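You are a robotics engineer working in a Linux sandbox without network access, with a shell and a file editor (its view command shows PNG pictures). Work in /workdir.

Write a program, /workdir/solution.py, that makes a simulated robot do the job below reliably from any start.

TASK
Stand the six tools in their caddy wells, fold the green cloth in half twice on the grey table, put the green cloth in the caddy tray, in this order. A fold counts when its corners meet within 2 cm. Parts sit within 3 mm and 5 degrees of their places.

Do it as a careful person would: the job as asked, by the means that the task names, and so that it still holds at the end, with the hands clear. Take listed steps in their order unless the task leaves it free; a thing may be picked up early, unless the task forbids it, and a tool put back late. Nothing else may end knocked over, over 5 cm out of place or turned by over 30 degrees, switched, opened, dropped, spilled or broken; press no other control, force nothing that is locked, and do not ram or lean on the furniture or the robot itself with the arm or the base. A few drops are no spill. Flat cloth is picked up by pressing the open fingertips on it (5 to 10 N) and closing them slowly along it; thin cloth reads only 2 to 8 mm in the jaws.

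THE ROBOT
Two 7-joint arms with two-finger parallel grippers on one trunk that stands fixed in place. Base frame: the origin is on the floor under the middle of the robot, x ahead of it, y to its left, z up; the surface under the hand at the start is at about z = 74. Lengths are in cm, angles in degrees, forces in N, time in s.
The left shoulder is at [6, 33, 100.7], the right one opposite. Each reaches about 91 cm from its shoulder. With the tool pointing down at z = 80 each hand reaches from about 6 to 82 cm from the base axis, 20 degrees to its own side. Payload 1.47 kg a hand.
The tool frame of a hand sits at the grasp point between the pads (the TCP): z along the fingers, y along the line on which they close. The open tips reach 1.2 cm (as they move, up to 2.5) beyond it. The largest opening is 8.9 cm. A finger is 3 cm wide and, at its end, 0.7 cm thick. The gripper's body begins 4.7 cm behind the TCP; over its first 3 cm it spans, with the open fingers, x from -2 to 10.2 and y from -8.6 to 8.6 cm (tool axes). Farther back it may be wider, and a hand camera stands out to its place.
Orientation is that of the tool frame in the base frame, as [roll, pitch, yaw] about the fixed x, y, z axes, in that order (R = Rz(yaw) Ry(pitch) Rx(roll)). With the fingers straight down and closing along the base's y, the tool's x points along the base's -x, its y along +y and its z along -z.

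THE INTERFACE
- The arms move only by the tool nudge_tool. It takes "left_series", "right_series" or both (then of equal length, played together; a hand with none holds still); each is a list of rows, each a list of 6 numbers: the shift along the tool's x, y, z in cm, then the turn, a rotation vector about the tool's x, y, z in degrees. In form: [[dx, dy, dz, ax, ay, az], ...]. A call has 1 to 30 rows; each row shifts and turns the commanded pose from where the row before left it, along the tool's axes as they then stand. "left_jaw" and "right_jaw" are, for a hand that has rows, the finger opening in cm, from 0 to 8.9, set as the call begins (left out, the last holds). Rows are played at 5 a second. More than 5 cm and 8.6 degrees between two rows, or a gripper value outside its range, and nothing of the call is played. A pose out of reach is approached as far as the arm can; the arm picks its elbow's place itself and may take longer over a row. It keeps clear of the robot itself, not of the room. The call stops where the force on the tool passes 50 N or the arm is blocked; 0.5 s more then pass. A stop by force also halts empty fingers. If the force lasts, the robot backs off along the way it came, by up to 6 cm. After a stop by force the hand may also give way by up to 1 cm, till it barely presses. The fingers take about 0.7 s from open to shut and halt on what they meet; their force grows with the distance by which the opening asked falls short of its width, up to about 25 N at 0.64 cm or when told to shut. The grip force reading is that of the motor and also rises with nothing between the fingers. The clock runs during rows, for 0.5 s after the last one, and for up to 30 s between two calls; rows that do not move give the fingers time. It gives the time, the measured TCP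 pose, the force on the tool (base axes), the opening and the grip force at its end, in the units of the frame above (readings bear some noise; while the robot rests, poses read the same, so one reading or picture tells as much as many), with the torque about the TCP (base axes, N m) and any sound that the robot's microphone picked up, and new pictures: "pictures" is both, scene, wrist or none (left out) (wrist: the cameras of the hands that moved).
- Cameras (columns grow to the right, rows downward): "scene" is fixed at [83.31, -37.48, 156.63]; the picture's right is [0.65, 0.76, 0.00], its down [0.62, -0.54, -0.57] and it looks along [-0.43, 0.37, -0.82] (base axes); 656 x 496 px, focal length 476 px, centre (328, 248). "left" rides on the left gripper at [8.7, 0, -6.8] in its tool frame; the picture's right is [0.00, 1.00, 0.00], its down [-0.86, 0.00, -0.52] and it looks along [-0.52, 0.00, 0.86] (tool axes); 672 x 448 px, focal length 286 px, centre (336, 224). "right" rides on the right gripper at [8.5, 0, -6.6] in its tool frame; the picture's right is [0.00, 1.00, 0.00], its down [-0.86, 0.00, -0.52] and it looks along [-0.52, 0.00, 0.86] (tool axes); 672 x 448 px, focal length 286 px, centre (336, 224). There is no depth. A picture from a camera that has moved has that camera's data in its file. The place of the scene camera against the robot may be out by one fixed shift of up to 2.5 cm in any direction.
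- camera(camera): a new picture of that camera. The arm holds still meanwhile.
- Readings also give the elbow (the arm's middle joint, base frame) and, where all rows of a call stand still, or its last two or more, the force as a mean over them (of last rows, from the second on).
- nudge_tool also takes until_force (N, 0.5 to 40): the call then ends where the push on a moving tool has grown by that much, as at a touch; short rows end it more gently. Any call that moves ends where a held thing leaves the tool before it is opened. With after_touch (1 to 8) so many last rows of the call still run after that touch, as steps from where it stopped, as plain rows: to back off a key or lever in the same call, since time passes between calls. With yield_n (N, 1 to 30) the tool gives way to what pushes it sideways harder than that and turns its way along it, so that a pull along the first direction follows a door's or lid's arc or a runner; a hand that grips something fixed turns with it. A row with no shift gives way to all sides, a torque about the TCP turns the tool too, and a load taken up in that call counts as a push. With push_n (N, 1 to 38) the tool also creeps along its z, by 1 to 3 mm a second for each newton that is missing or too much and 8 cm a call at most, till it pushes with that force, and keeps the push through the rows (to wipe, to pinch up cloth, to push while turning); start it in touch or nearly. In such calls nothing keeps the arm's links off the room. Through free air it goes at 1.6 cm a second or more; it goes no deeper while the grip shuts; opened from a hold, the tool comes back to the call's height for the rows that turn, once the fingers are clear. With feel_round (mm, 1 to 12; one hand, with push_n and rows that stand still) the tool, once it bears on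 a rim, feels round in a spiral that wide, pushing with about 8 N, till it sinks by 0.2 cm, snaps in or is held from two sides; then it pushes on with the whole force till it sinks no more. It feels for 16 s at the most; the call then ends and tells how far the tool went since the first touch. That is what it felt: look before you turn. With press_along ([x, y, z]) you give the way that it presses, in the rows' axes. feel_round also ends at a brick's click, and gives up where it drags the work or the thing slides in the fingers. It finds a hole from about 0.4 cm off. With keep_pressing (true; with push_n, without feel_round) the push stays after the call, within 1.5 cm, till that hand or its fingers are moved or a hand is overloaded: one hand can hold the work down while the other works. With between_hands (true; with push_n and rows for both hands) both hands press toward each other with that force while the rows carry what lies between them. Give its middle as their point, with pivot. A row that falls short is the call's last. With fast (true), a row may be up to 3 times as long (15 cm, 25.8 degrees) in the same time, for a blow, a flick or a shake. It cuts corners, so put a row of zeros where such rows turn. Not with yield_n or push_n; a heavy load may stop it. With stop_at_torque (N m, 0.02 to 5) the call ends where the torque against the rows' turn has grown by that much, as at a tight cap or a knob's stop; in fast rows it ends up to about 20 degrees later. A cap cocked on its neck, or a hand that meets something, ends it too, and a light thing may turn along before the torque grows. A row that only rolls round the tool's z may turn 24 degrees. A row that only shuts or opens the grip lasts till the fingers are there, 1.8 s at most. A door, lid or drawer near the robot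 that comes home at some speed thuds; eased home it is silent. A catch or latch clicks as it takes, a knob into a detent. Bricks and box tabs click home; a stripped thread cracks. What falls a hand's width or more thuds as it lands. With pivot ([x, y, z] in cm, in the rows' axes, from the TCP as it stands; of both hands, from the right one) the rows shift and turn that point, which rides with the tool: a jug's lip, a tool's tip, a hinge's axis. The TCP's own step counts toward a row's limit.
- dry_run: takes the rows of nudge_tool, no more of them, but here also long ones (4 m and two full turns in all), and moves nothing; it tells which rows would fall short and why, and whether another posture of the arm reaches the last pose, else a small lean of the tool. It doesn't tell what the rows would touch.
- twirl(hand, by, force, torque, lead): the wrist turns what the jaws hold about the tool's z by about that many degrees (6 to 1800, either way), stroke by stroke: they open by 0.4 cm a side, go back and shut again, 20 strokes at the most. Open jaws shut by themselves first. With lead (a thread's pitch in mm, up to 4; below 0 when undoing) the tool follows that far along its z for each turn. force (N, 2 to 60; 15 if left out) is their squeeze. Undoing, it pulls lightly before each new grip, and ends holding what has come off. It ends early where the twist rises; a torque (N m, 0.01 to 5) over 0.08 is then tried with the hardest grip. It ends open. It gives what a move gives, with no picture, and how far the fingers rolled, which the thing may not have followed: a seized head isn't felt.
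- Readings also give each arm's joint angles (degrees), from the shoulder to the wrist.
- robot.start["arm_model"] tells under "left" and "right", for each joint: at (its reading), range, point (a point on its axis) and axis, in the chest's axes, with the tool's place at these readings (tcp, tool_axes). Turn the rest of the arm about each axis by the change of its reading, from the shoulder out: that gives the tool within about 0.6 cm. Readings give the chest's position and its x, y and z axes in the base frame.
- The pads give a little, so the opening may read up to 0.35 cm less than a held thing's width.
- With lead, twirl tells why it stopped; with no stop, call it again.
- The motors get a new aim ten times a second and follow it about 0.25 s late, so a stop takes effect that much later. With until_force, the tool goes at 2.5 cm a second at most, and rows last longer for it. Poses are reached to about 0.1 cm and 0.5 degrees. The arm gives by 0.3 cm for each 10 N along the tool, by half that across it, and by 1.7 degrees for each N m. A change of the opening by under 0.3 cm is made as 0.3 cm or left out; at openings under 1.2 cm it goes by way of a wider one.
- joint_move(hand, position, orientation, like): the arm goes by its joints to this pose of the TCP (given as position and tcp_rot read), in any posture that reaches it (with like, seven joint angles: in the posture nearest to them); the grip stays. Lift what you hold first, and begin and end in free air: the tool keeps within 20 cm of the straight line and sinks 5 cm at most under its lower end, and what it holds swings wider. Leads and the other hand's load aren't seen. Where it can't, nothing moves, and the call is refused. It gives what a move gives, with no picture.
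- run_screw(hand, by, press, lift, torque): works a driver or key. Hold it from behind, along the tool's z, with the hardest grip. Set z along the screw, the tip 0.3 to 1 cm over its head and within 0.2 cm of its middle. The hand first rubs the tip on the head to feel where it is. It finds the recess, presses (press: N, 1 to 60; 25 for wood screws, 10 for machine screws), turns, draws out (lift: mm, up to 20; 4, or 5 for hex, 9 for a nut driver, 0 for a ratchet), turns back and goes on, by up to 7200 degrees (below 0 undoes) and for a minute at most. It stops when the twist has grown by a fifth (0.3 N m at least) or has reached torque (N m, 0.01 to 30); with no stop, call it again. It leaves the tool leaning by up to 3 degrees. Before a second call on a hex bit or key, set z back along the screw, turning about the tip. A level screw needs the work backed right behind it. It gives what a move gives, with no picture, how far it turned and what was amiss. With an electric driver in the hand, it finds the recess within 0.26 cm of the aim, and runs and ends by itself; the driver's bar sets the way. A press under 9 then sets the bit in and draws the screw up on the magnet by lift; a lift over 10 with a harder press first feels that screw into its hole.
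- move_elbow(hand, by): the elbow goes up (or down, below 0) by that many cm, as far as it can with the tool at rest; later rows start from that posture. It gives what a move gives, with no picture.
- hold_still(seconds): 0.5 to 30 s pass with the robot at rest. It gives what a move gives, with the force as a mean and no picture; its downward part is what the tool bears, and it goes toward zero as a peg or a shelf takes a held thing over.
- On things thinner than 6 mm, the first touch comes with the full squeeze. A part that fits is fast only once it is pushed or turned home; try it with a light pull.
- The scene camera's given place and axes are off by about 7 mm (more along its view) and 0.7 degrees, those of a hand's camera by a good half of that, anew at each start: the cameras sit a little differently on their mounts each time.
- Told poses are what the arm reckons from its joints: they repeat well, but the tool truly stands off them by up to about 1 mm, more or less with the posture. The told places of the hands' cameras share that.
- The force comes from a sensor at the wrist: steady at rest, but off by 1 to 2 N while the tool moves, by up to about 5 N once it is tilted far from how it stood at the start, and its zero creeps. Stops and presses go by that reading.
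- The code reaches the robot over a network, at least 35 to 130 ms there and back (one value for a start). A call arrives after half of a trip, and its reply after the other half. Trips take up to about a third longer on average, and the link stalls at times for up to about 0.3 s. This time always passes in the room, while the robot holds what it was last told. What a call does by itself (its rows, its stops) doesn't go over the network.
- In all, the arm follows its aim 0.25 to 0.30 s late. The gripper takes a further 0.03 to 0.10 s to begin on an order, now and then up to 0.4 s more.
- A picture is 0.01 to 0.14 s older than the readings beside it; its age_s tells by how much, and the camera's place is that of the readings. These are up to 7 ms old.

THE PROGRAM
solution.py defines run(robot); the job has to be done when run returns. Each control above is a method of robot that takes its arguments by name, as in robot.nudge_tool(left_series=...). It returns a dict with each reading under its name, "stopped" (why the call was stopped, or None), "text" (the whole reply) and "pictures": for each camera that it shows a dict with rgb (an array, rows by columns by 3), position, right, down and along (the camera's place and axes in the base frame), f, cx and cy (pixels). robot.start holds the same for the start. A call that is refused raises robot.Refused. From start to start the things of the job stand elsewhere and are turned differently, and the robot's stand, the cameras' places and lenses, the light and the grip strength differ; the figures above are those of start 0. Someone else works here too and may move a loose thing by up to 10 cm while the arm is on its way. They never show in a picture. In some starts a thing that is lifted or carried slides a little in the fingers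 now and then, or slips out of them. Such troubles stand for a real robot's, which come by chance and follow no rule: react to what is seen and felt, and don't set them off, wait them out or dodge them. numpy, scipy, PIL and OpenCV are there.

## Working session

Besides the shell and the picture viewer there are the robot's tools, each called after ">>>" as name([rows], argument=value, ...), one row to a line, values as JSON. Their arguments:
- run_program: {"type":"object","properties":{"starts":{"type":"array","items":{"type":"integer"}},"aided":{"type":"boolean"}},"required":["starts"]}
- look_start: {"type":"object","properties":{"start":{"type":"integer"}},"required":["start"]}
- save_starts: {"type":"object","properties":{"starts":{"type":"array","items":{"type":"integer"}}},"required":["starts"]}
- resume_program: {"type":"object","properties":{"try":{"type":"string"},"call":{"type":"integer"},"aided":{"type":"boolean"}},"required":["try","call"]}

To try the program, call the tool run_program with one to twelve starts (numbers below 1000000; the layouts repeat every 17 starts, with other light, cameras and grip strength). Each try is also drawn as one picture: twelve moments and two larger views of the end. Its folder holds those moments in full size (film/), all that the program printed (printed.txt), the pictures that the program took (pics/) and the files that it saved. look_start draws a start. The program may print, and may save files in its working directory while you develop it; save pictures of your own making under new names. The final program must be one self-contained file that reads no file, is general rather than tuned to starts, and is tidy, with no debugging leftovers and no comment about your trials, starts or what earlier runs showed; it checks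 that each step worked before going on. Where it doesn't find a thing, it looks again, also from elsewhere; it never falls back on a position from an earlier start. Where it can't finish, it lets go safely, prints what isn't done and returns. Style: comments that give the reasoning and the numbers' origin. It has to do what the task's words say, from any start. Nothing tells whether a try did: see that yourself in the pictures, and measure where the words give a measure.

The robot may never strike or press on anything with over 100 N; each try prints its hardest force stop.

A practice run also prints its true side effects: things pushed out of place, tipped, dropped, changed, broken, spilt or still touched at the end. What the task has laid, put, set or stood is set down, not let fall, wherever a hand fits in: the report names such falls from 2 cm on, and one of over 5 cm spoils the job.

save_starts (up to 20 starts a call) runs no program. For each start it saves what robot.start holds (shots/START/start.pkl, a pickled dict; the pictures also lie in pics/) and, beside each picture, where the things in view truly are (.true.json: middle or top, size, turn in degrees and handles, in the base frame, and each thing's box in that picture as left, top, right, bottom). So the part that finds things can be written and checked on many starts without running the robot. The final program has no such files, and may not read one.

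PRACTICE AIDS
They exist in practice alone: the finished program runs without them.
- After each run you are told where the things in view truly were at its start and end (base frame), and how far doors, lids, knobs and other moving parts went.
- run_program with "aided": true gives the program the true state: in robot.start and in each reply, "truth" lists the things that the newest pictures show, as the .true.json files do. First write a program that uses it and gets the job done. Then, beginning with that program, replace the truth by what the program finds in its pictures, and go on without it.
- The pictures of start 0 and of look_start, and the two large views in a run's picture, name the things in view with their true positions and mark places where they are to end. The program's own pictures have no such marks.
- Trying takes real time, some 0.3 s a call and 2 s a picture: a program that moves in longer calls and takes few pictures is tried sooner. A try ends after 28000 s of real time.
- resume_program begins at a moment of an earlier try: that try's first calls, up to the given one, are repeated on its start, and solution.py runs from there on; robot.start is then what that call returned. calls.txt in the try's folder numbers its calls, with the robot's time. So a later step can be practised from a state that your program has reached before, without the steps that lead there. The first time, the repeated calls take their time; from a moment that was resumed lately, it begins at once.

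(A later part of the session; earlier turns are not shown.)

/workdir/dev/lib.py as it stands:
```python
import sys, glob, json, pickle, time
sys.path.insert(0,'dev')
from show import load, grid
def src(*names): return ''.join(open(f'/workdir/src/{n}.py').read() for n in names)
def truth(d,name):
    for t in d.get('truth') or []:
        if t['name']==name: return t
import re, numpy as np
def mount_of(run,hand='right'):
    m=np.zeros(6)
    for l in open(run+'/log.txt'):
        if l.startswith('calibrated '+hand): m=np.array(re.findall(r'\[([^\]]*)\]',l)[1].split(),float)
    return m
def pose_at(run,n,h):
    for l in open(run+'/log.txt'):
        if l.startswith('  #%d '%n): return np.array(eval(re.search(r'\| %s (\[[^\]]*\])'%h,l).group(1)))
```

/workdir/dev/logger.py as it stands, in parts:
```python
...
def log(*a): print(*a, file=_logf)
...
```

```bash
cd /workdir; cat > dev/s4.sh <<'E'
for d in runs/$1_start*; do echo "--- ${d#runs/}: $(grep '== spread' $d/log.txt | awk '{printf "%s ",$3}') $(grep '  ears' $d/log.txt | tail -1 | cut -c7-)"; sed -n '/^TOOLS DONE/,$p' $d/log.txt | grep -E '^\*\*|SETBACK|CRASH|at edge|^END|^DONE' | sed -E 's/^\*\* //; s/ +/ /g; s/\[ /[/g; s/ \]/]/g; s/\[\[.*\]\] \[.*\]//; s/MEET \[.* ([0-9.]+)\]/max \1/; s/([0-9]\.[0-9][0-9])[0-9]+/\1/g; s/^ at edge (\S+) (\S+) \[.*/over \1 \2/; s/^edge (\S+).*/edge \1/' | grep -v '^over -[0-9][0-9]' | awk '{printf "%s%s", $0, (/^(aim|over|gripped|lifted|elbow|edge|laid)/?" | ":"\n")}'; done | grep -v '^$'
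E
bash dev/s4.sh 049 | cut -c1-260
```

```text
--- 049_start102: 259 531 952 992 989   A0.4/0.6 B0.2/0.4 C1.0/0.5 D1.3/0.7
aim1 -0.5 -0.2 | sides 1 [32.67 15.45 31.48 16.05] [0.36 0.79 0.28 0.5] [-0.8 -0.7 0.4] [-1.3 -0.9 0.7]
edge 23.50 | sides 1 [31.41 15.51 30.79 16.06] [0.36 0.39 0.3 0.54] [-0.8 0.1 1.8] [-1.3 -1. 0.7]
over 2.08 0.50 | gripped 2 0.28 max 31.4  200 | sides 2 [15.78 16.61 16.13 15.84] [0.38 0.94 0.46 0.36] [-1.2 0.2 1.4] [-1. 1.3 0.3] [-1.6 1. 0.3] max 1.9
sides 2 [15.55 16.41 15.99 15.98] [0.49 0.94 0.39 0.47] [-0.1 -1.1 1.4] [-0.3 -0.4 0.1] [1.1 -1.2 0.1] max 1.8
over 3.01 2.50 | gripped 4 0.71 max 2.0  220 | lifted 0.43 max 2.1  222 | elbow 0.43 max 2.1  224 | over 0.43 max 2.0  227 | laid 0.43 max 1.9  229 | sides 2 [15.6 15.63 16.49 16.57] [0.44 0.05 0.69 0.17] [0.1 -0.5 1.] [-0.8 0.4 0.7] [-0.4 0.9 0.5] max 1.5
DONE 607.9
--- 049_start103: 185 558 562 986   A0.8/0.6 B0.5/0.5 C0.2/0.2 D0.5/0.5
aim1 0.1 0.0 | sides 1 [32.61 16.22 31.33 15.78] [0.69 0.33 0.27 0.22] [-0.4 0.8 0.5] [-0.2 0.8 0.8]
edge 18.53 | sides 1 [31.8 16.04 30.95 15.77] [0.68 0.34 0.03 0.23] [-0.3 1. 0.] [-0.4 0.9 0.7]
over 1.81 0.50 | gripped 2 0.29 max 32.0  177 | sides 2 [16.02 16.82 15.91 14.82] [0.16 0.57 0.28 0.08] [1.1 -0.4 0.5] [2. 0.2 0.2] [1.1 -0. 0.] max 2.0
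sides 2 [15.92 16.56 16. 13.91] [0.08 0.8 0.26 0.05] [-0.1 -0.2 1.3] [0.7 0.4 0.7] [-1.1 0. 0.1] max 2.0
over 2.78 0.99 | gripped 4 0.48 max 2.1  197 | lifted 0.38 max 2.1  199 | elbow 0.38 max 2.1  201 | over 0.38 max 2.1  203 | laid 0.38 max 2.1  205 | sides 2 [16.78 14.91 16.51 16.36] [0.51 0.39 0.12 0.11] [0.7 0. 0.9] [-1.4 1.6 0.5] [-1.6 1. 0.5] max 2.7
DONE 525.1
--- 049_start104: 240 543 954 982   A0.7/0.8 B0.6/0.2 C0.5/0.3 D0.3/0.1
aim1 0.0 0.4 | sides 1 [32.28 16.07 30.51 15.77] [0.51 0.43 0.34 0.08] [0.1 -0.3 0.9] [-0.1 0.3 0.1]
edge 18.5 | sides 1 [31.96 16.11 29.93 15.72] [0.5 0.6 0.2 0.09] [0.2 -0.2 0.9] [-0.1 0.3 0.1]
over 1.34 4.49 | sides 1 [31.79 16.09 29.9 15.71] [0.53 0.54 0.19 0.09] [0.2 -0.2 1.] [-0.1 0.3 0.1]
over 1.58 4.00 | gripped 2 0.28 max 31.7  192 | sides 2 [15.68 16.02 16. 15.22] [0.2 0.47 0.29 0.25] [-0.5 -0.5 1.1] [0.3 0.2 0.1] [-0.6 -0.5 0.] max 1.4
sides 2 [15.73 16.35 16.12 15.42] [0.51 0.49 0.35 0.2] [-0.4 -0. 1.3] [-0.6 -0.3 0.2] [0.1 0.2 0.1] max 1.3
over 2.13 7.99 | sides 2 [15.97 16.2 16.15 15.58] [0.54 0.52 0.34 0.19] [-0.2 0.2 1.6] [-0.6 -0.1 0.4] [0.1 0.1 0.2] max 1.6
over 2.54 0.99 | gripped 4 0.48 max 0.7  219 | lifted 0.44 max 0.6  221 | elbow 0.44 max 0.6  223 | over 0.44 max 0.6  226 | laid 0.44 max 0.7  228 | sides 2 [15.59 17.53 16.73 15.9] [0.06 0.39 2.24 0.06] [-0.9 0.4 0.2] [-1.4 0.3 0.2] [0.4 0.1 0.1] max 1.8
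DONE 578.7
--- 049_start105: 242 550 549 970 939 934 994   A0.4/0.4 B0.1/0.2 C0.5/0.2 D0.4/0.3
aim1 -0.1 -0.2 | sides 1 [32.22 15.85 31.49 15.9] [0.34 0.09 0.05 0.13] [-1.3 -0. 0.5] [-0.3 -0.7 0.3]
edge 18.54 | sides 1 [32.07 15.79 30.54 15.94] [0.38 0.3 0.12 0.14] [-1.3 0. 0.8] [-0.3 -0.3 0.3]
over 1.79 1.49 | gripped 2 0.28 max 31.8  227 | sides 2 [16.52 16.21 16.05 16.25] [0.48 0.29 0.37 0.21] [-0.2 -0.4 0.7] [-0.6 0.7 0.4] [-0.4 0.3 0.2] max 1.2
sides 2 [16.34 16.22 16.01 16.18] [0.37 0.61 0.39 0.27] [-0.3 -0.3 1.3] [-0.4 0.4 0.5] [-0.5 0.9 0.5] max 1.4
over 2.92 1.49 | gripped 4 0.53 max 1.2  247 | lifted 0.44 max 1.1  249 | elbow 0.44 max 1.1  251 | over 0.44 max 1.2  254 | laid 0.44 max 1.2  256 | sides 2 [16.1 17.26 14.22 16.26] [0.32 0.13 0.76 0.76] [1.2 -1. 1.4] [0.5 -0.3 0.8] [-0.3 0. 0.6] max 2.1
DONE 638.8
--- 049_start106: 206 763 844 896 985 984 496 502 464 224 328 344 219 223 270 295 242   A0.7/0.4 B0.5/0.1 C0.1/0.3 D0.4/0.4
aim1 0.3 -0.0 | sides 1 [32.2 16.13 31.44 15.92] [0.31 0.38 0.1 0.21] [-0.3 0.2 0.1] [0.4 0.4 0.2]
edge 23.43 | sides 1 [32.27 17.48 27.4 15.96] [0.31 1.35 1.25 0.23] [-0.1 0.3 0.1] [0.4 0.5 0.2]
over 2.15 15.5 | sides 1 [30.85 13.51 24.65 16.03] [0.35 1.08 0.68 0.31] [-0. 0.4 0.1] [0.4 0.5 0.2]
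over 2.32 14.00 | SETBACK the cloth slipped out
END time
--- 049_start107: 231 499 960   A0.7/0.5 B0.7/0.5 C0.3/0.0 D0.8/0.5
aim1 0.1 0.6 | sides 1 [32.47 16.18 31.23 16.01] [0.29 0.59 0.45 0.23] [-0.1 -0.8 0.2] [-0.4 -0.7 0.3]
edge 18.49 | sides 1 [31.26 16.12 29.96 15.9] [0.28 0.78 0.03 0.28] [-0. -0.1 1.] [-0.3 -0.7 0.3]
over 2.02 1.99 | gripped 2 0.29 max 32.1  172 | sides 2 [15.81 16.17 16.25 16.16] [1.02 0.19 0.21 0.18] [-1.1 0.3 0.9] [-0.6 0.2 0.4] [-0.7 0.3 0.2] max 1.4
sides 2 [15.91 15.78 16.32 16.15] [1. 0.12 0.22 0.2] [-1. 0.5 0.9] [-0.7 0.3 0.6] [-0.7 0.3 0.2] max 1.4
over 2.66 1.49 | gripped 4 0.48 max 1.4  192 | lifted 0.44 max 1.1  194 | elbow 0.44 max 1.1  196 | over 0.44 max 1.1  199 | laid 0.44 max 1.1  201 | sides 2 [16.71 15.82 16.22 16.29] [0.99 0.2 0.06 0.27] [-0.1 -0.1 0.2] [0.5 -0.9 0.2] [0.5 -0.8 0.] max 1.0
DONE 524.6
--- 049_start109: 216 468 821 978   A0.3/0.5 B0.2/0.4 C0.6/0.3 D0.1/0.0
aim1 -0.1 0.1 | sides 1 [32.49 15.6 31.42 15.81] [0.43 0.4 0.14 0.13] [-0.2 -0.8 0.1] [-0.2 -0.1 0.1]
edge 18.54 | sides 1 [31.66 15.74 30.79 15.75] [0.44 0.68 0.04 0.17] [-0. -0.5 0.6] [-0.2 -0.1 0.1]
over 1.65 0.50 | gripped 2 0.27 max 31.8  183 | sides 2 [16.51 16.26 15.86 16.13] [0.96 0.36 0.21 0.26] [-0.3 0.4 1.1] [0.1 0.5 1.] [-0.1 0. 0.1] max 1.2
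sides 2 [16.41 15.92 15.77 16.11] [0.97 0.2 0.11 0.15] [-0.3 0.6 1.4] [0.1 0.6 1.2] [-0.1 0.1 0.2] max 1.5
over 2.66 0.99 | gripped 4 0.48 max 1.1  203 | lifted 0.44 max 0.8  205 | elbow 0.44 max 0.8  207 | over 0.44 max 1.1  210 | laid 0.44 max 1.0  212 | sides 2 [15.76 17.64 17.34 15.99] [0.09 0.16 1.67 0.34] [2.2 -1.4 1.1] [1.7 -0.9 0.6] [0.5 -0.4 0.2] max 2.8
DONE 559.9
--- 049_start111: 223 550 639 957 952 972 974 960 945   A0.1/0.3 B0.8/0.2 C1.2/0.9 D1.9/1.2
aim1 -0.8 -1.2 | sides 1 [32.31 15.75 30.98 15.62] [0.65 0.43 0.26 0.31] [1. -2. 0.5] [1.3 -0.4 0.2]
edge 18.51 | sides 1 [32.25 15.91 30.4 15.66] [0.76 0.78 0.24 0.38] [0.9 -1.6 0.9] [1.4 -0.6 0.2]
over 1.81 1.49 | gripped 2 0.31 max 32.2  277 | sides 2 [16.5 16.38 16.11 14.74] [0.3 0.4 0.52 0.87] [-1.2 -0.2 1.4] [0.9 -1.1 0.5] [-0.6 -1.6 0.2] max 2.5
sides 2 [16.53 16.11 15.95 14.35] [0.19 0.44 0.41 0.54] [-1.3 0.2 1.6] [1.2 -0.8 1.] [-0.6 -1.4 0.6] max 2.7
over 2.94 0.99 | gripped 4 0.68 max 2.8  297 | lifted 0.39 max 2.7  299 | elbow 0.39 max 2.7  301 | over 0.39 max 2.8  304 | laid 0.39 max 2.7  306 | sides 2 [15.97 16.61 16.34 15.75] [0.08 0.47 0.42 0.38] [-0.6 -0.4 1.4] [2.2 -1.3 0.5] [-0.7 -1.1 0.2] max 3.0
DONE 788.4
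--- 049_start114: 203 567 973   A0.4/0.6 B0.2/0.3 C0.8/0.1 D0.6/0.4
aim1 -0.1 -0.3 | sides 1 [32.41 16.28 30.74 15.9] [0.35 0.92 0.15 0.11] [-1.1 -0.9 0.5] [-0.3 -0.6 0.3]
edge 23.44 | sides 1 [31.42 16.23 30.01 15.9] [0.32 0.44 0.3 0.11] [-1. -0.4 1.3] [-0.3 -0.6 0.3]
over 2.05 5.00 | gripped 2 0.29 max 32.1  167 | sides 2 [16.17 15.94 16. 15.67] [0.43 0.68 0.49 0.12] [-0.7 -0.2 0.9] [-0.7 0.1 0.3] [-0.3 0.5 0.2] max 1.2
sides 2 [16.19 15.88 16.02 15.84] [0.56 0.64 0.41 0.06] [-0.8 -0.2 1.2] [-0.8 0.1 0.4] [-0.4 0.4 0.3] max 1.4
over 2.89 1.49 | gripped 4 0.48 max 1.0  187 | lifted 0.43 max 0.9  189 | elbow 0.43 max 0.8  191 | over 0.43 max 0.9  193 | laid 0.43 max 0.9  195 | sides 2 [15.97 16.33 15.97 16.28] [0.39 0.36 0.73 0.29] [0.9 -1.4 0.9] [0.6 -0.2 0.6] [-0.3 -0.6 0.6] max 1.9
DONE 494.6
--- 049_start115: 233 526 435 833 973 981 983 968 970   A0.4/0.2 B0.3/0.5 C0.3/0.6 D2.3/1.3
aim1 0.5 0.2 | sides 1 [32.6 16.19 30.83 15.73] [0.59 0.6 0.29 0.16] [-0.1 0.7 0.1] [1.1 2.6 0.2]
edge 18.49 | sides 1 [31.47 16.06 30.93 15.63] [0.57 0.56 0.19 0.17] [-0. -0.5 0.3] [1.2 2.7 0.2]
over 1.60 1.49 | gripped 2 0.32 max 32.4  277 | sides 2 [16.3 16.97 15.97 15.84] [1.15 0.48 0.41 0.06] [0.4 0.4 1.6] [-0.6 0.5 1.5] [2.5 -1.1 0.2] max 3.8
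sides 2 [16.37 16.66 16.04 15.91] [1.16 0.32 0.27 0.11] [0.5 0.6 1.8] [-0.5 0.8 1.8] [2.5 -1. 0.7] max 3.7
over 2.56 0.49 | gripped 4 0.48 max 3.5  297 | lifted 0.44 max 3.4  299 | elbow 0.44 max 3.4  301 | over 0.4 max 3.2  304 | laid 0.4 max 3.2  306 | sides 2 [15.76 16.29 16.05 15.85] [0.22 0.3 0.22 0.17] [-0.9 1.3 1.] [-2.4 1.3 0.8] [-2.8 1.3 0.] max 3.1
DONE 781.0
--- 049_start116: 260 625 984   A0.7/0.5 B0.8/0.3 C0.3/0.1 D0.7/0.4
aim1 0.1 0.5 | sides 1 [32.14 16.29 31.63 16.05] [0.39 0.54 0.26 0.23] [-0.2 -0.7 0.4] [-0.5 -0.3 0.4]
edge 23.51 | sides 1 [30.93 16.11 29.09 16.03] [0.33 0.34 0.77 0.16] [-0.2 -0.1 1.3] [-0.5 -0.4 0.4]
over 1.99 5.00 | gripped 2 0.88 max 32.1  168 | SETBACK the fingers didn't get all layers flat
sides 1 [30.82 15.97 28.63 16.03] [0.32 0.27 0.23 0.2] [-0.3 0.5 1.8] [-0.5 -0.4 0.4]
over 2.11 4.49 | gripped 2 0.33 max 31.1  178 | sides 2 [15.92 15.81 15.91 16.66] [0.82 0.13 0.28 0.09] [-2. 0.2 1.5] [-0.4 0.5 0.2] [-2. 0.4 0.] max 2.5
sides 2 [16.01 15.69 16.01 16.72] [0.94 0.06 0.13 0.09] [-1.8 0.3 2.1] [-0.4 0.6 0.4] [-1.8 0.5 0.1] max 2.8
over 2.51 1.49 | gripped 4 0.45 max 2.4  198 | lifted 0.4 max 2.2  200 | elbow 0.4 max 2.2  202 | over 0.4 max 1.9  205 | laid 0.4 max 1.8  207 | sides 2 [16.07 16.08 16.27 16.24] [0.2 0.55 0.31 0.19] [-0.5 -0.7 1.5] [0.3 0.1 0.2] [-0.7 -0.2 0.2] max 1.7
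DONE 543.8
--- 049_start118: 193 787 836 974 953 940 990 970 936 990   A0.1/0.0 B0.3/0.4 C0.3/0.4 D2.3/1.2
aim1 0.9 -0.0 | sides 1 [32.25 15.99 31.44 16.11] [0.56 0.68 0.11 0.03] [0.6 0.6 0.] [-3.3 -1. 0.2]
edge 23.56 | sides 1 [32.02 16.36 28.21 16.3] [0.44 0.88 0.82 0.07] [-0.5 -0.2 0.7] [-3.3 -1.1 0.2]
over 2.04 8.99 | gripped 2 0.61 max 31.2  283 | SETBACK the fingers didn't get all layers flat
sides 1 [32.2 16.21 28.05 16.21] [0.47 1.01 0.57 0.04] [-0.5 -0.1 0.6] [-3.3 -1.1 0.2]
over 2.00 9.50 | gripped 2 0.29 max 31.1  293 | sides 2 [16.28 16.22 16.03 15.33] [0.02 0.73 0.12 0.16] [-0.5 2.9 0.9] [-0.5 3.2 0.8] [-0.7 3.1 0.1] max 3.4
sides 2 [16.44 16.19 16.09 15.59] [0.13 0.8 0.12 0.18] [0.5 0.1 1.] [0.2 0.2 0.8] [0.8 -3. 0.4] max 3.3
over 2.45 0.49 | gripped 4 0.45 max 3.4  314 | lifted 0.45 max 3.4  316 | elbow 0.45 max 3.4  318 | over 0.4 max 3.7  321 | laid 0.4 max 3.7  323 | sides 2 [16.49 15.9 16.39 15.84] [0.03 0.39 0.11 0.42] [0.5 2.6 1.1] [-0.2 2.6 1.1] [-1. 3.2 0.6] max 3.4
DONE 804.4
```

```bash
cd /workdir; for s in 103 104 105 109 114 107; do grep -E 'tray plan' runs/049_start$s/log.txt | tail -1 | cut -c1-200;  grep -A7 '^\*\* laid' runs/049_start$s/log.txt | grep -E '^\*\* laid|#' | cut -c1-200; done; S=400 python3 dev/crop.py 4 049_start103:205,211 049_start104:228,235 049_start105:256,263 049_start109:212,219 049_start114:195,202 049_start107:201,208
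```

```text
  tray plan 7.199999999999999 0.85865761775651 [  47.68  -19.3    97.12 -172.88   -0.      0.  ] [  44.73    4.34   76.8  -172.88   -0.      0.  ] 97.11581547219588
** laid 0.38 MEET [0.5, 1.0, 1.0, 1.3, 1.4, 2.1] [[0.2, -0.1, 2.5], [-1.1, -0.2, 2.1], [0.5, -0.0, 3.4], [-0.2, 0.1, 2.3]] [28.7, 27.5, 16.4, 112.1, -11.1, 42.1, 44.3] 205
  #206 nudge w904 t517.2 right_jaw=4.0  | r [44.63, 4.31, 76.68, -172.7, -0.09, -0.11] 1 F[-0.1, 0.0, -0.3] g4.0 0.1 j7 44.3
  #207 nudge w908 t518.2   | r [44.31, 6.75, 76.93, -172.7, -0.19, -0.12] 2 F[0.1, -0.3, -0.2] g4.0 0.1 j7 46.6
  #208 nudge w912 t519.6   | r [44.32, 6.76, 80.89, -172.7, -0.19, -0.12] 3 F[0.0, -0.4, -0.1] g4.0 0.2 j7 45.3
  #209 nudge w913 t521.4   | l [29.98, 45.0, 103.89, 119.7, -0.01, 0.22] 6 F[0.4, 0.3, -0.3] g1.54 0.1 j7 -61.7
  #210 nudge w917 t523.6 right_jaw=8.9  | r [39.62, -2.52, 98.01, -179.72, 18.1, -0.01] 8 F[0.0, -0.3, -0.4] g8.9 0.1 j7 52.5
  #211 nudge w919 t525.1 right_jaw=8.9  | r [38.72, 0.36, 103.99, -180.33, 18.0, -0.3] 4 F[0.0, -0.2, -0.4] g8.9 0.0 j7 54.4
  tray plan 7.199999999999999 0.9074802717881552 [  53.21   -2.98   97.36 -138.57   -0.      0.  ] [  37.29   15.05   76.8  -138.57   -0.      0.  ] 131.42551041133976
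** laid 0.44 MEET [0.2, 0.4, 0.4, 0.5, 0.6, 0.7] [[-0.8, -0.7, 2.5], [-0.5, -0.3, 2.7], [-0.8, -0.5, 2.6], [-0.2, -0.3, 2.5]] [50.4, 32.4, 7.4, 102.9, -6.0, 45.0, 19.6] 228
  #229 nudge w1031 t568.7 right_jaw=4.0  | r [37.28, 15.01, 76.72, -138.6, 0.27, -0.16] 1 F[-0.2, -0.2, -1.0] g4.04 0.0 j7 19.6
  #230 nudge w1034 t569.7   | r [35.58, 16.87, 76.94, -138.6, 0.27, -0.16] 2 F[0.0, -0.1, -0.8] g4.04 0.0 j7 22.2
  #231 nudge w1035 t570.9   | r [35.64, 16.85, 80.93, -138.6, 0.27, -0.16] 3 F[-0.2, -0.2, -1.3] g4.04 0.1 j7 21.7
  #232 nudge w1036 t572.9   | l [30.07, 44.97, 104.02, 120.2, 0.17, 0.1] 6 F[0.5, -0.6, 0.1] g1.52 0.0 j7 -62.8
  #233 nudge w1039 t575.8 right_jaw=8.9  | r [36.18, 9.71, 98.02, -179.82, 17.8, -0.04] 12 F[-0.2, -0.2, -1.2] g8.88 0.2 j7 69.9
  #234 nudge w1040 t577.3 right_jaw=8.9  | r [34.73, 10.52, 103.95, -180.2, 17.9, -0.06] 4 F[0.0, -0.2, -1.0] g8.88 0.0 j7 69.5
  tray plan 7.199999999999999 0.9074802717881547 [  61.94   -6.4    96.97 -130.71   -0.      0.  ] [  44.      9.04   76.8  -130.71   -0.      0.  ] 139.28648866744487
** laid 0.44 MEET [0.3, 0.5, 0.6, 0.6, 1.2, 1.2] [[0.4, 0.2, 2.7], [-0.0, -0.1, 3.1], [-0.2, -0.2, 3.6], [0.1, 0.3, 2.6]] [33.9, 31.9, 15.5, 104.8, -11.3, 44.7, 6.0] 256
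  #257 nudge w1090 t628.5 right_jaw=4.0  | r [43.95, 9.03, 76.84, -130.7, -0.02, 0.28] 1 F[-0.3, -0.3, 0.5] g4.05 0.0 j7 6.0
  #258 nudge w1093 t629.5   | r [42.1, 10.7, 77.04, -130.7, -0.02, 0.28] 2 F[-0.1, -0.7, 0.5] g4.05 0.1 j7 8.6
  #259 nudge w1095 t630.7   | r [42.08, 10.64, 80.97, -130.7, -0.02, 0.28] 3 F[-0.4, -0.5, 0.3] g4.05 0.1 j7 7.7
  #260 nudge w1096 t632.7   | l [30.03, 45.01, 104.06, 120.1, 0.12, 0.19] 6 F[0.1, 1.2, 0.2] g1.52 0.0 j7 -31.5
  #261 nudge w1099 t635.9 right_jaw=8.9  | r [43.2, 4.67, 98.02, -179.88, 17.8, 0.13] 13 F[-0.2, -0.3, 0.2] g8.83 0.1 j7 59.4
  #262 nudge w1101 t637.3 right_jaw=8.9  | r [41.52, 5.7, 104.04, -179.85, 18.2, -0.24] 4 F[-0.1, -0.5, 0.2] g8.83 0.1 j7 59.3
  tray plan 7.199999999999999 0.9074802717881569 [  60.89    0.86   97.24 -137.01   -0.      0.  ] [  44.56   18.37   76.8  -137.01   -0.      0.  ] 132.98956814327977
** laid 0.44 MEET [0.2, 0.4, 0.9, 0.9, 0.9, 1.0] [[-0.2, -0.1, 3.2], [-0.2, -0.3, 2.9], [0.5, 0.2, 2.7], [0.5, 0.2, 2.5]] [52.0, 44.8, 1.5, 81.2, -1.2, 54.4, 10.4] 212
  #213 nudge w984 t549.8 right_jaw=4.0  | r [44.42, 18.28, 76.79, -136.7, -0.29, -0.13] 1 F[0.3, -0.3, 0.0] g4.05 0.1 j7 10.4
  #214 nudge w987 t550.8   | r [42.67, 20.16, 77.01, -136.6, -0.22, -0.21] 2 F[0.1, 0.2, 0.1] g4.05 0.1 j7 12.8
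  #215 nudge w991 t552.0   | r [42.77, 20.12, 81.0, -136.7, -0.29, -0.13] 3 F[0.2, -0.2, -0.1] g4.05 0.1 j7 12.7
  #216 nudge w992 t554.0   | l [30.03, 44.96, 103.95, 119.9, -0.24, 0.21] 6 F[0.2, 0.2, -0.4] g1.51 0.1 j7 -33.0
  #217 nudge w996 t557.0 right_jaw=8.9  | r [43.26, 13.28, 97.96, -180.07, 18.1, 0.17] 12 F[-0.1, -0.2, 0.2] g8.87 0.0 j7 62.9
  #218 nudge w998 t558.4 right_jaw=8.9  | r [42.31, 14.99, 104.0, -180.03, 17.8, -0.2] 4 F[0.0, -0.2, 0.1] g8.87 0.0 j7 61.9
  tray plan 7.199999999999999 0.9074802717881556 [  32.73  -14.06   97.01 -213.77    0.      0.  ] [  45.9     5.64   76.8  -213.77    0.      0.  ] 56.232569703543625
** laid 0.43 MEET [0.5, 0.6, 0.7, 0.8, 0.8, 0.9] [[0.3, -0.2, 2.8], [-0.3, 0.3, 2.7], [0.4, -0.0, 2.4], [-0.2, 0.1, 2.1]] [38.8, 29.5, 5.9, 107.5, -4.3, 43.4, 80.8] 195
  #196 nudge w835 t484.7 right_jaw=4.0  | r [45.8, 5.72, 76.78, -213.6, -0.11, -0.17] 1 F[-0.1, -0.7, 0.2] g4.03 0.1 j7 80.8
  #197 nudge w839 t485.7   | r [47.21, 7.81, 77.03, -213.6, -0.11, -0.17] 2 F[0.3, -0.4, 0.0] g4.03 0.2 j7 81.3
  #198 nudge w841 t486.9   | r [47.19, 7.77, 81.02, -213.6, -0.11, -0.17] 3 F[-0.4, -0.2, -0.2] g4.03 0.0 j7 80.9
  #199 nudge w843 t488.9   | l [29.98, 44.99, 103.99, 119.9, 0.26, 0.15] 6 F[0.0, 0.0, 0.0] g1.51 0.1 j7 -69.7
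  #200 nudge w846 t491.6 right_jaw=8.9  | r [36.23, -0.12, 97.92, -180.18, 17.9, 0.04] 11 F[-0.1, -0.4, 0.2] g8.83 0.0 j7 60.8
  #201 nudge w848 t493.1 right_jaw=8.9  | r [36.23, 0.94, 103.99, -179.68, 17.9, 0.2] 4 F[0.3, -0.2, -0.4] g8.83 0.0 j7 58.4
  tray plan 7.199999999999999 0.9074802717881558 [ 23.75 -11.37  97.23 -42.34   0.     0.  ] [ 39.87   6.32  76.8  -42.34   0.     0.  ] 47.66110066022544
** laid 0.44 MEET [0.4, 0.6, 0.8, 0.8, 0.9, 1.1] [[-0.3, 0.4, 2.9], [0.2, -0.2, 3.0], [0.0, -0.2, 3.3], [-0.2, 0.3, 2.3]] [44.2, 23.3, 5.4, 117.2, -3.7, 39.4, -86.0] 201
  #202 nudge w944 t512.3 right_jaw=4.0  | r [39.86, 6.27, 76.81, -42.1, 0.28, 0.01] 1 F[0.6, 0.2, 0.3] g4.05 0.0 j7 -85.9
  #203 nudge w946 t513.3   | r [41.56, 8.25, 77.07, -42.1, 0.28, 0.01] 2 F[0.8, 0.8, 0.2] g4.05 0.1 j7 -85.9
  #204 nudge w948 t514.5   | r [41.58, 8.19, 81.14, -42.1, 0.35, 0.09] 3 F[0.8, 0.4, 0.4] g4.05 0.2 j7 -86.2
  #205 nudge w949 t516.3   | l [30.07, 44.97, 104.05, 120.3, -0.12, 0.4] 6 F[-0.6, 0.3, 0.0] g1.52 0.0 j7 -72.7
  #206 nudge w953 t521.8 right_jaw=8.9  | r [29.17, 1.07, 98.01, -180.1, 17.9, -0.03] 24 F[0.7, 0.5, -0.1] g8.89 0.1 j7 68.8
  #207 nudge w955 t523.2 right_jaw=8.9  | r [30.36, 3.6, 103.96, -180.1, 17.9, -0.03] 4 F[0.7, 0.5, 0.1] g8.89 0.1 j7 67.1
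12
```

View /workdir/viz/a.png

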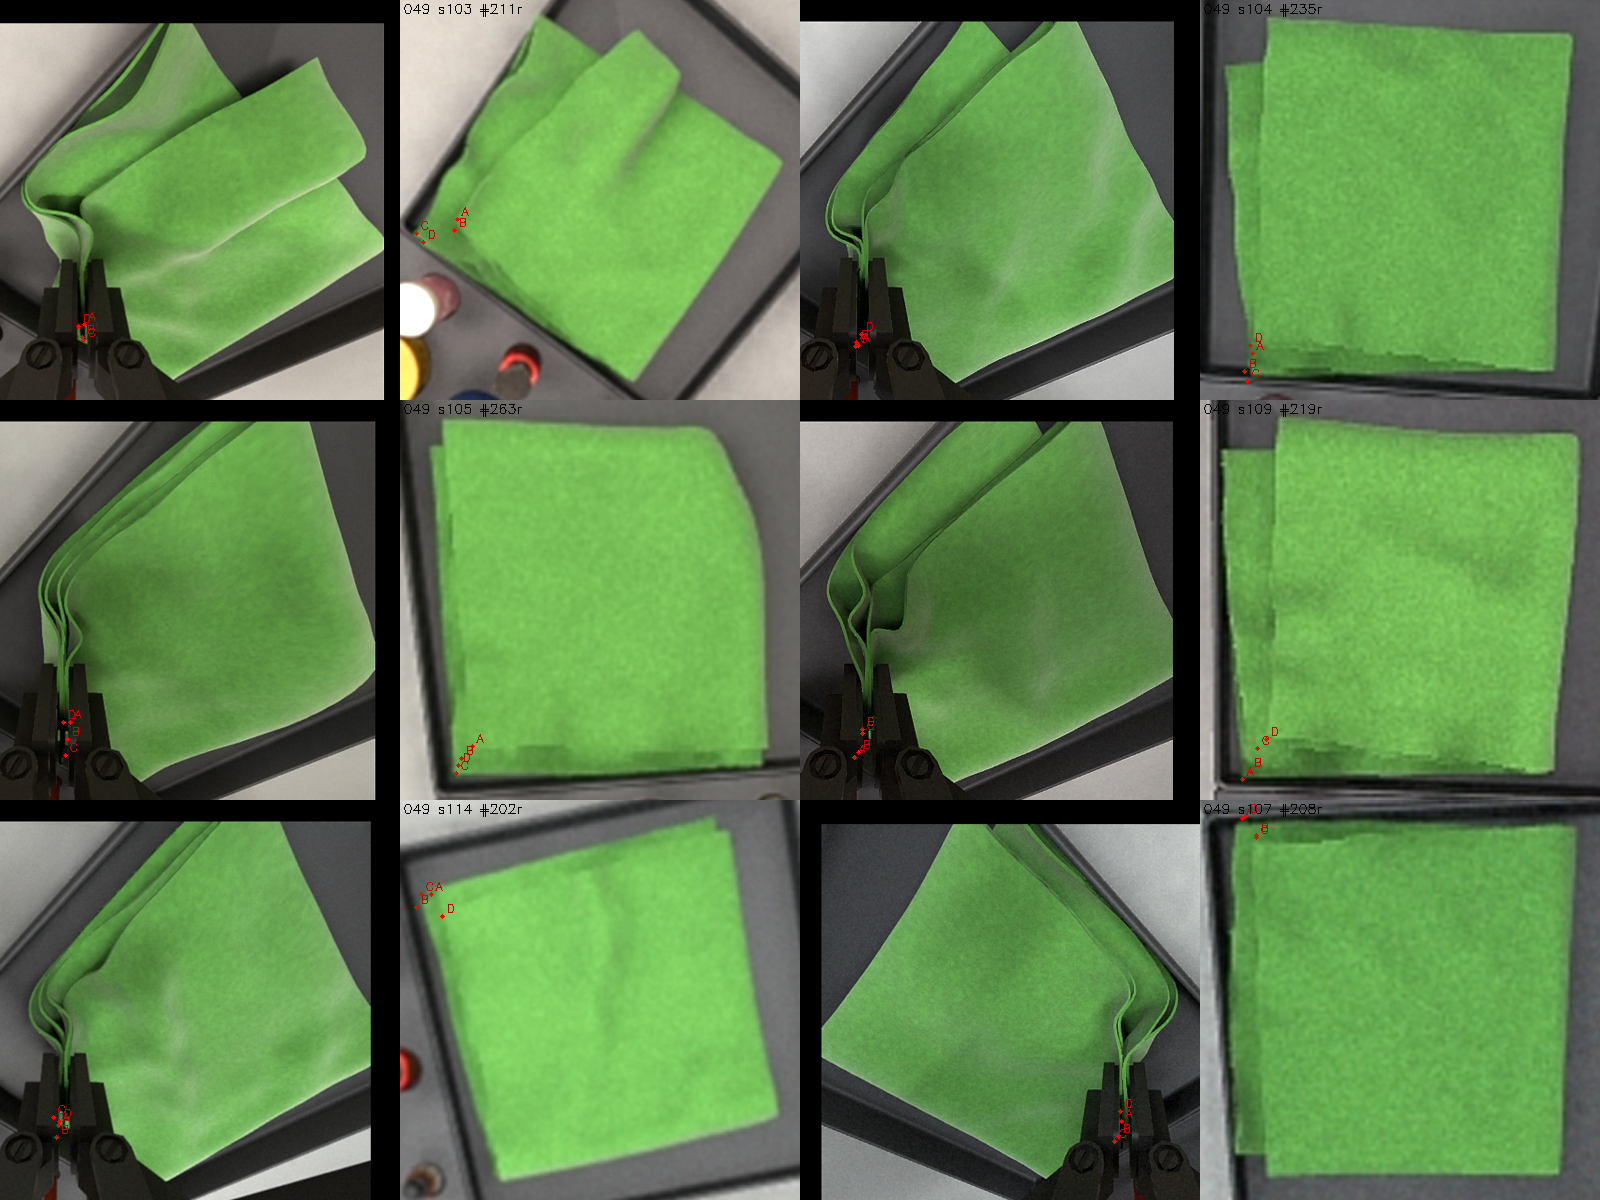

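```bash
cd /workdir; for s in 102 103 104 106 116 118; do echo $s $(grep -E '^== fold' runs/049_start$s/log.txt | awk '{print $2 ":" $NF}'); done; sel() { grep -E "^== $2" runs/049_start$1/log.txt | awk '{print $NF}' | head -$3 | tr '\n' ',' | sed 's/,$//'; }; S=320 python3 dev/crop.py 5 $(for s in 102 103 106 116 118; do echo 049_start$s:$(sel $s fold1 2),$(grep -E '^\*\* gripped 2' runs/049_start$s/log.txt | awk '{print $NF}' | head -1 | sed 's/^$/1/' | grep . || echo 1),$(sel $s fold 4 | cut -d, -f3-4); done)
```

```text
102 fold1:182 fold1:193 fold2:205 fold2:212 fold2:236
103 fold1:157 fold1:170 fold2:182 fold2:189 fold2:211
104 fold1:163 fold1:176 fold1:185 fold2:197 fold2:204 fold2:211 fold2:235
106 fold1:183 fold1:194 fold1:201 fold1:208
116 fold1:150 fold1:161 fold1:171 fold2:183 fold2:190 fold2:213
118 fold1:265 fold1:276 fold1:286 fold2:298 fold2:306 fold2:330
22
```

View /workdir/viz/a.png

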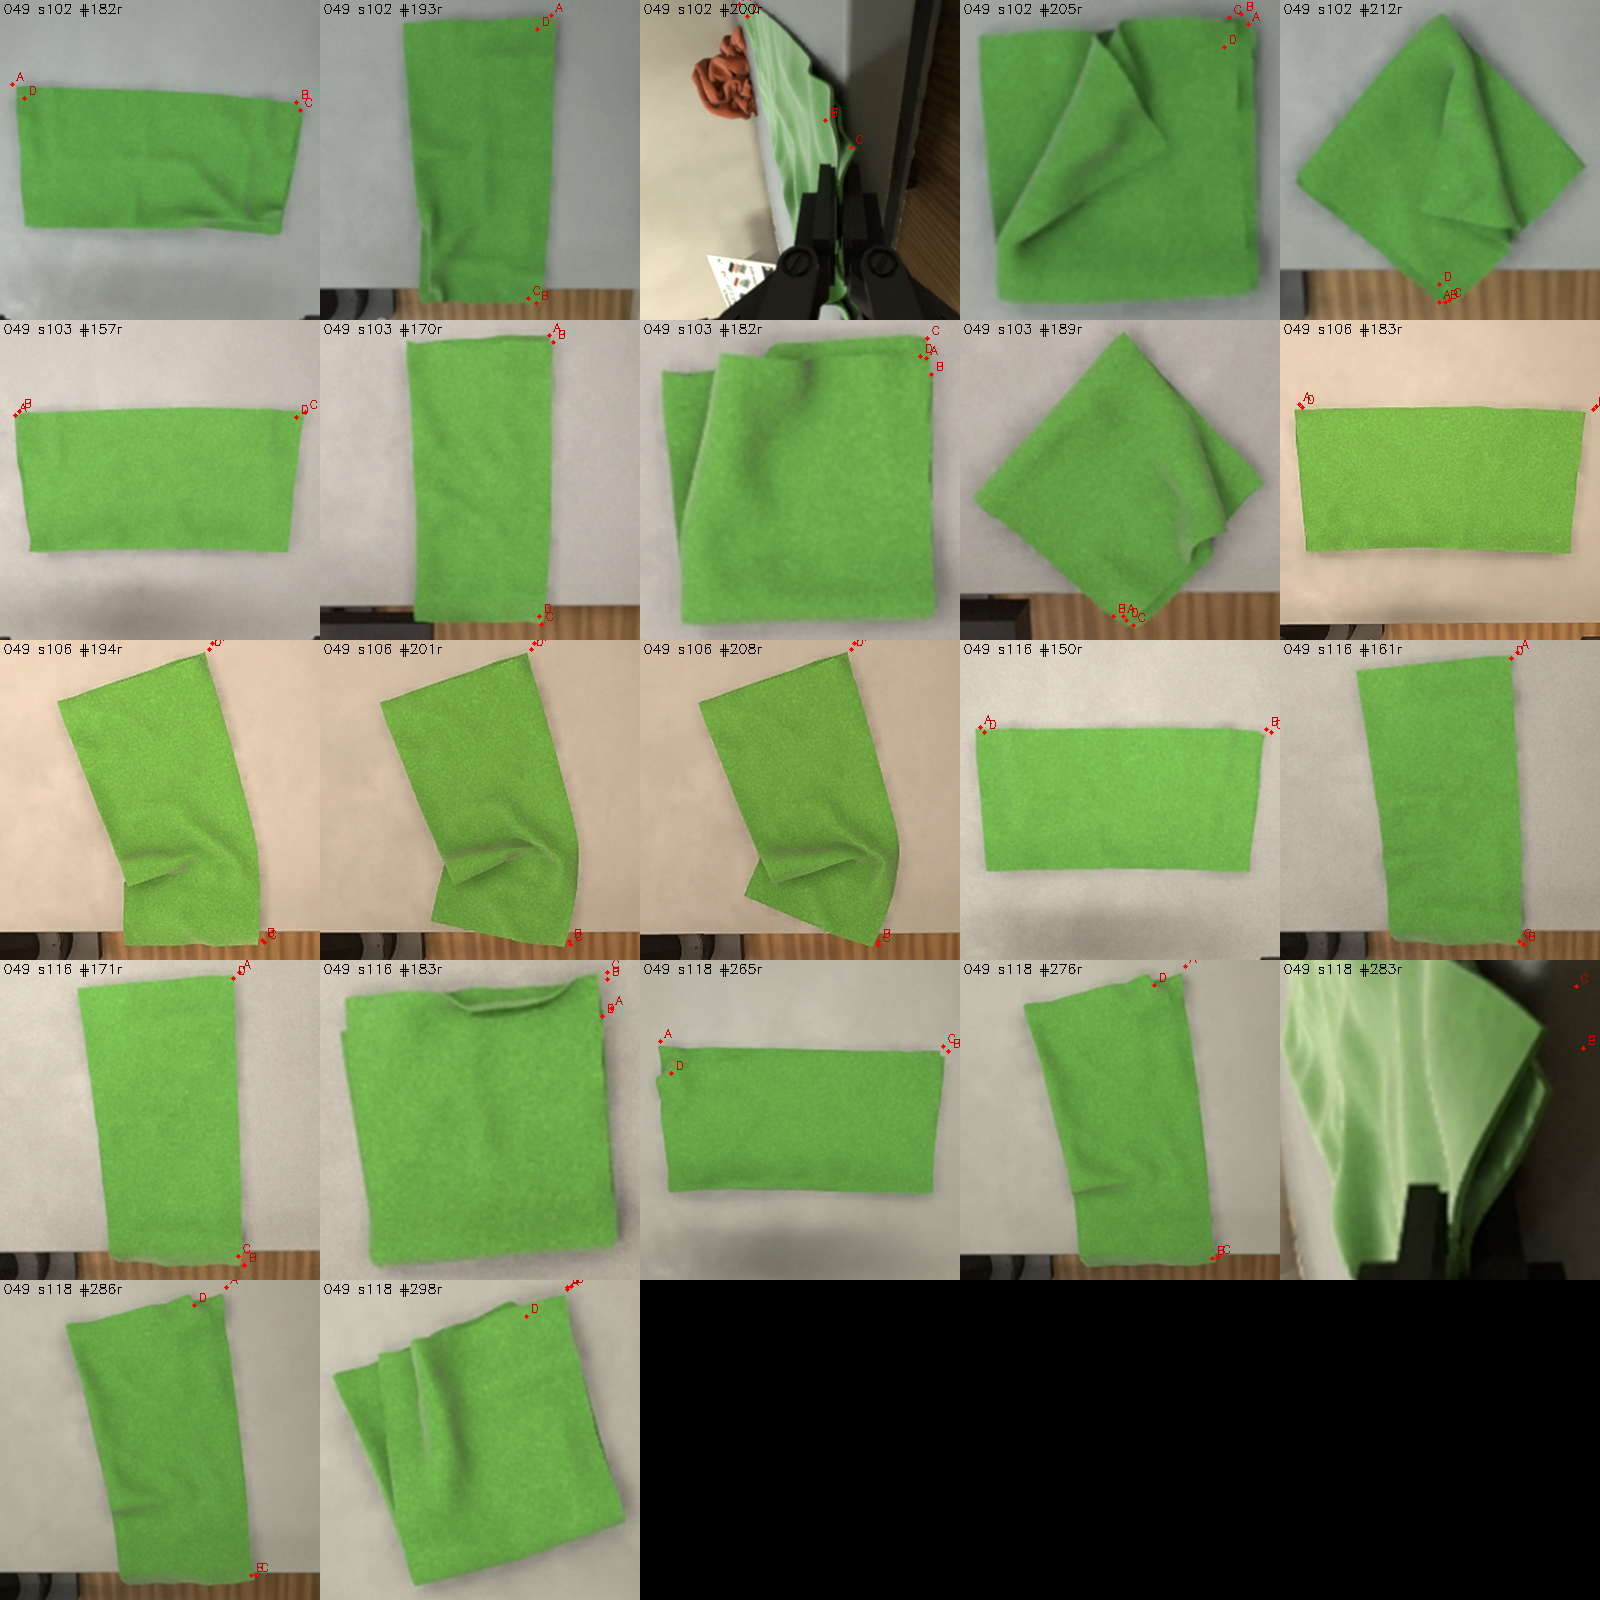

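```bash
cd /workdir; sel() { grep -E "^== $2" runs/049_start$1/log.txt | awk '{print $NF}' | $3; }; S=320 python3 dev/crop.py 6 $(for s in 104 105 107 109 111 114 115 102; do echo 049_start$s:$(sel $s fold1 'tail -1'),$(sel $s fold2 'head -1'),$(sel $s fold2 'tail -1'); done); ls runs/049_start109/ runs/049_start109/film | head -30
```

```text
24
runs/049_start109/:
calls.txt
film
film.png
log.txt
pics
printed.txt
r002.pkl
r004.pkl
r005.pkl
r006.pkl
r007.pkl
r009.pkl
r010.pkl
r011.pkl
r012.pkl
r013.pkl
r014.pkl
r016.pkl
r017.pkl
r018.pkl
r019.pkl
r020.pkl
r025.pkl
r026.pkl
r028.pkl
r029.pkl
r030.pkl
r031.pkl
r032.pkl
```

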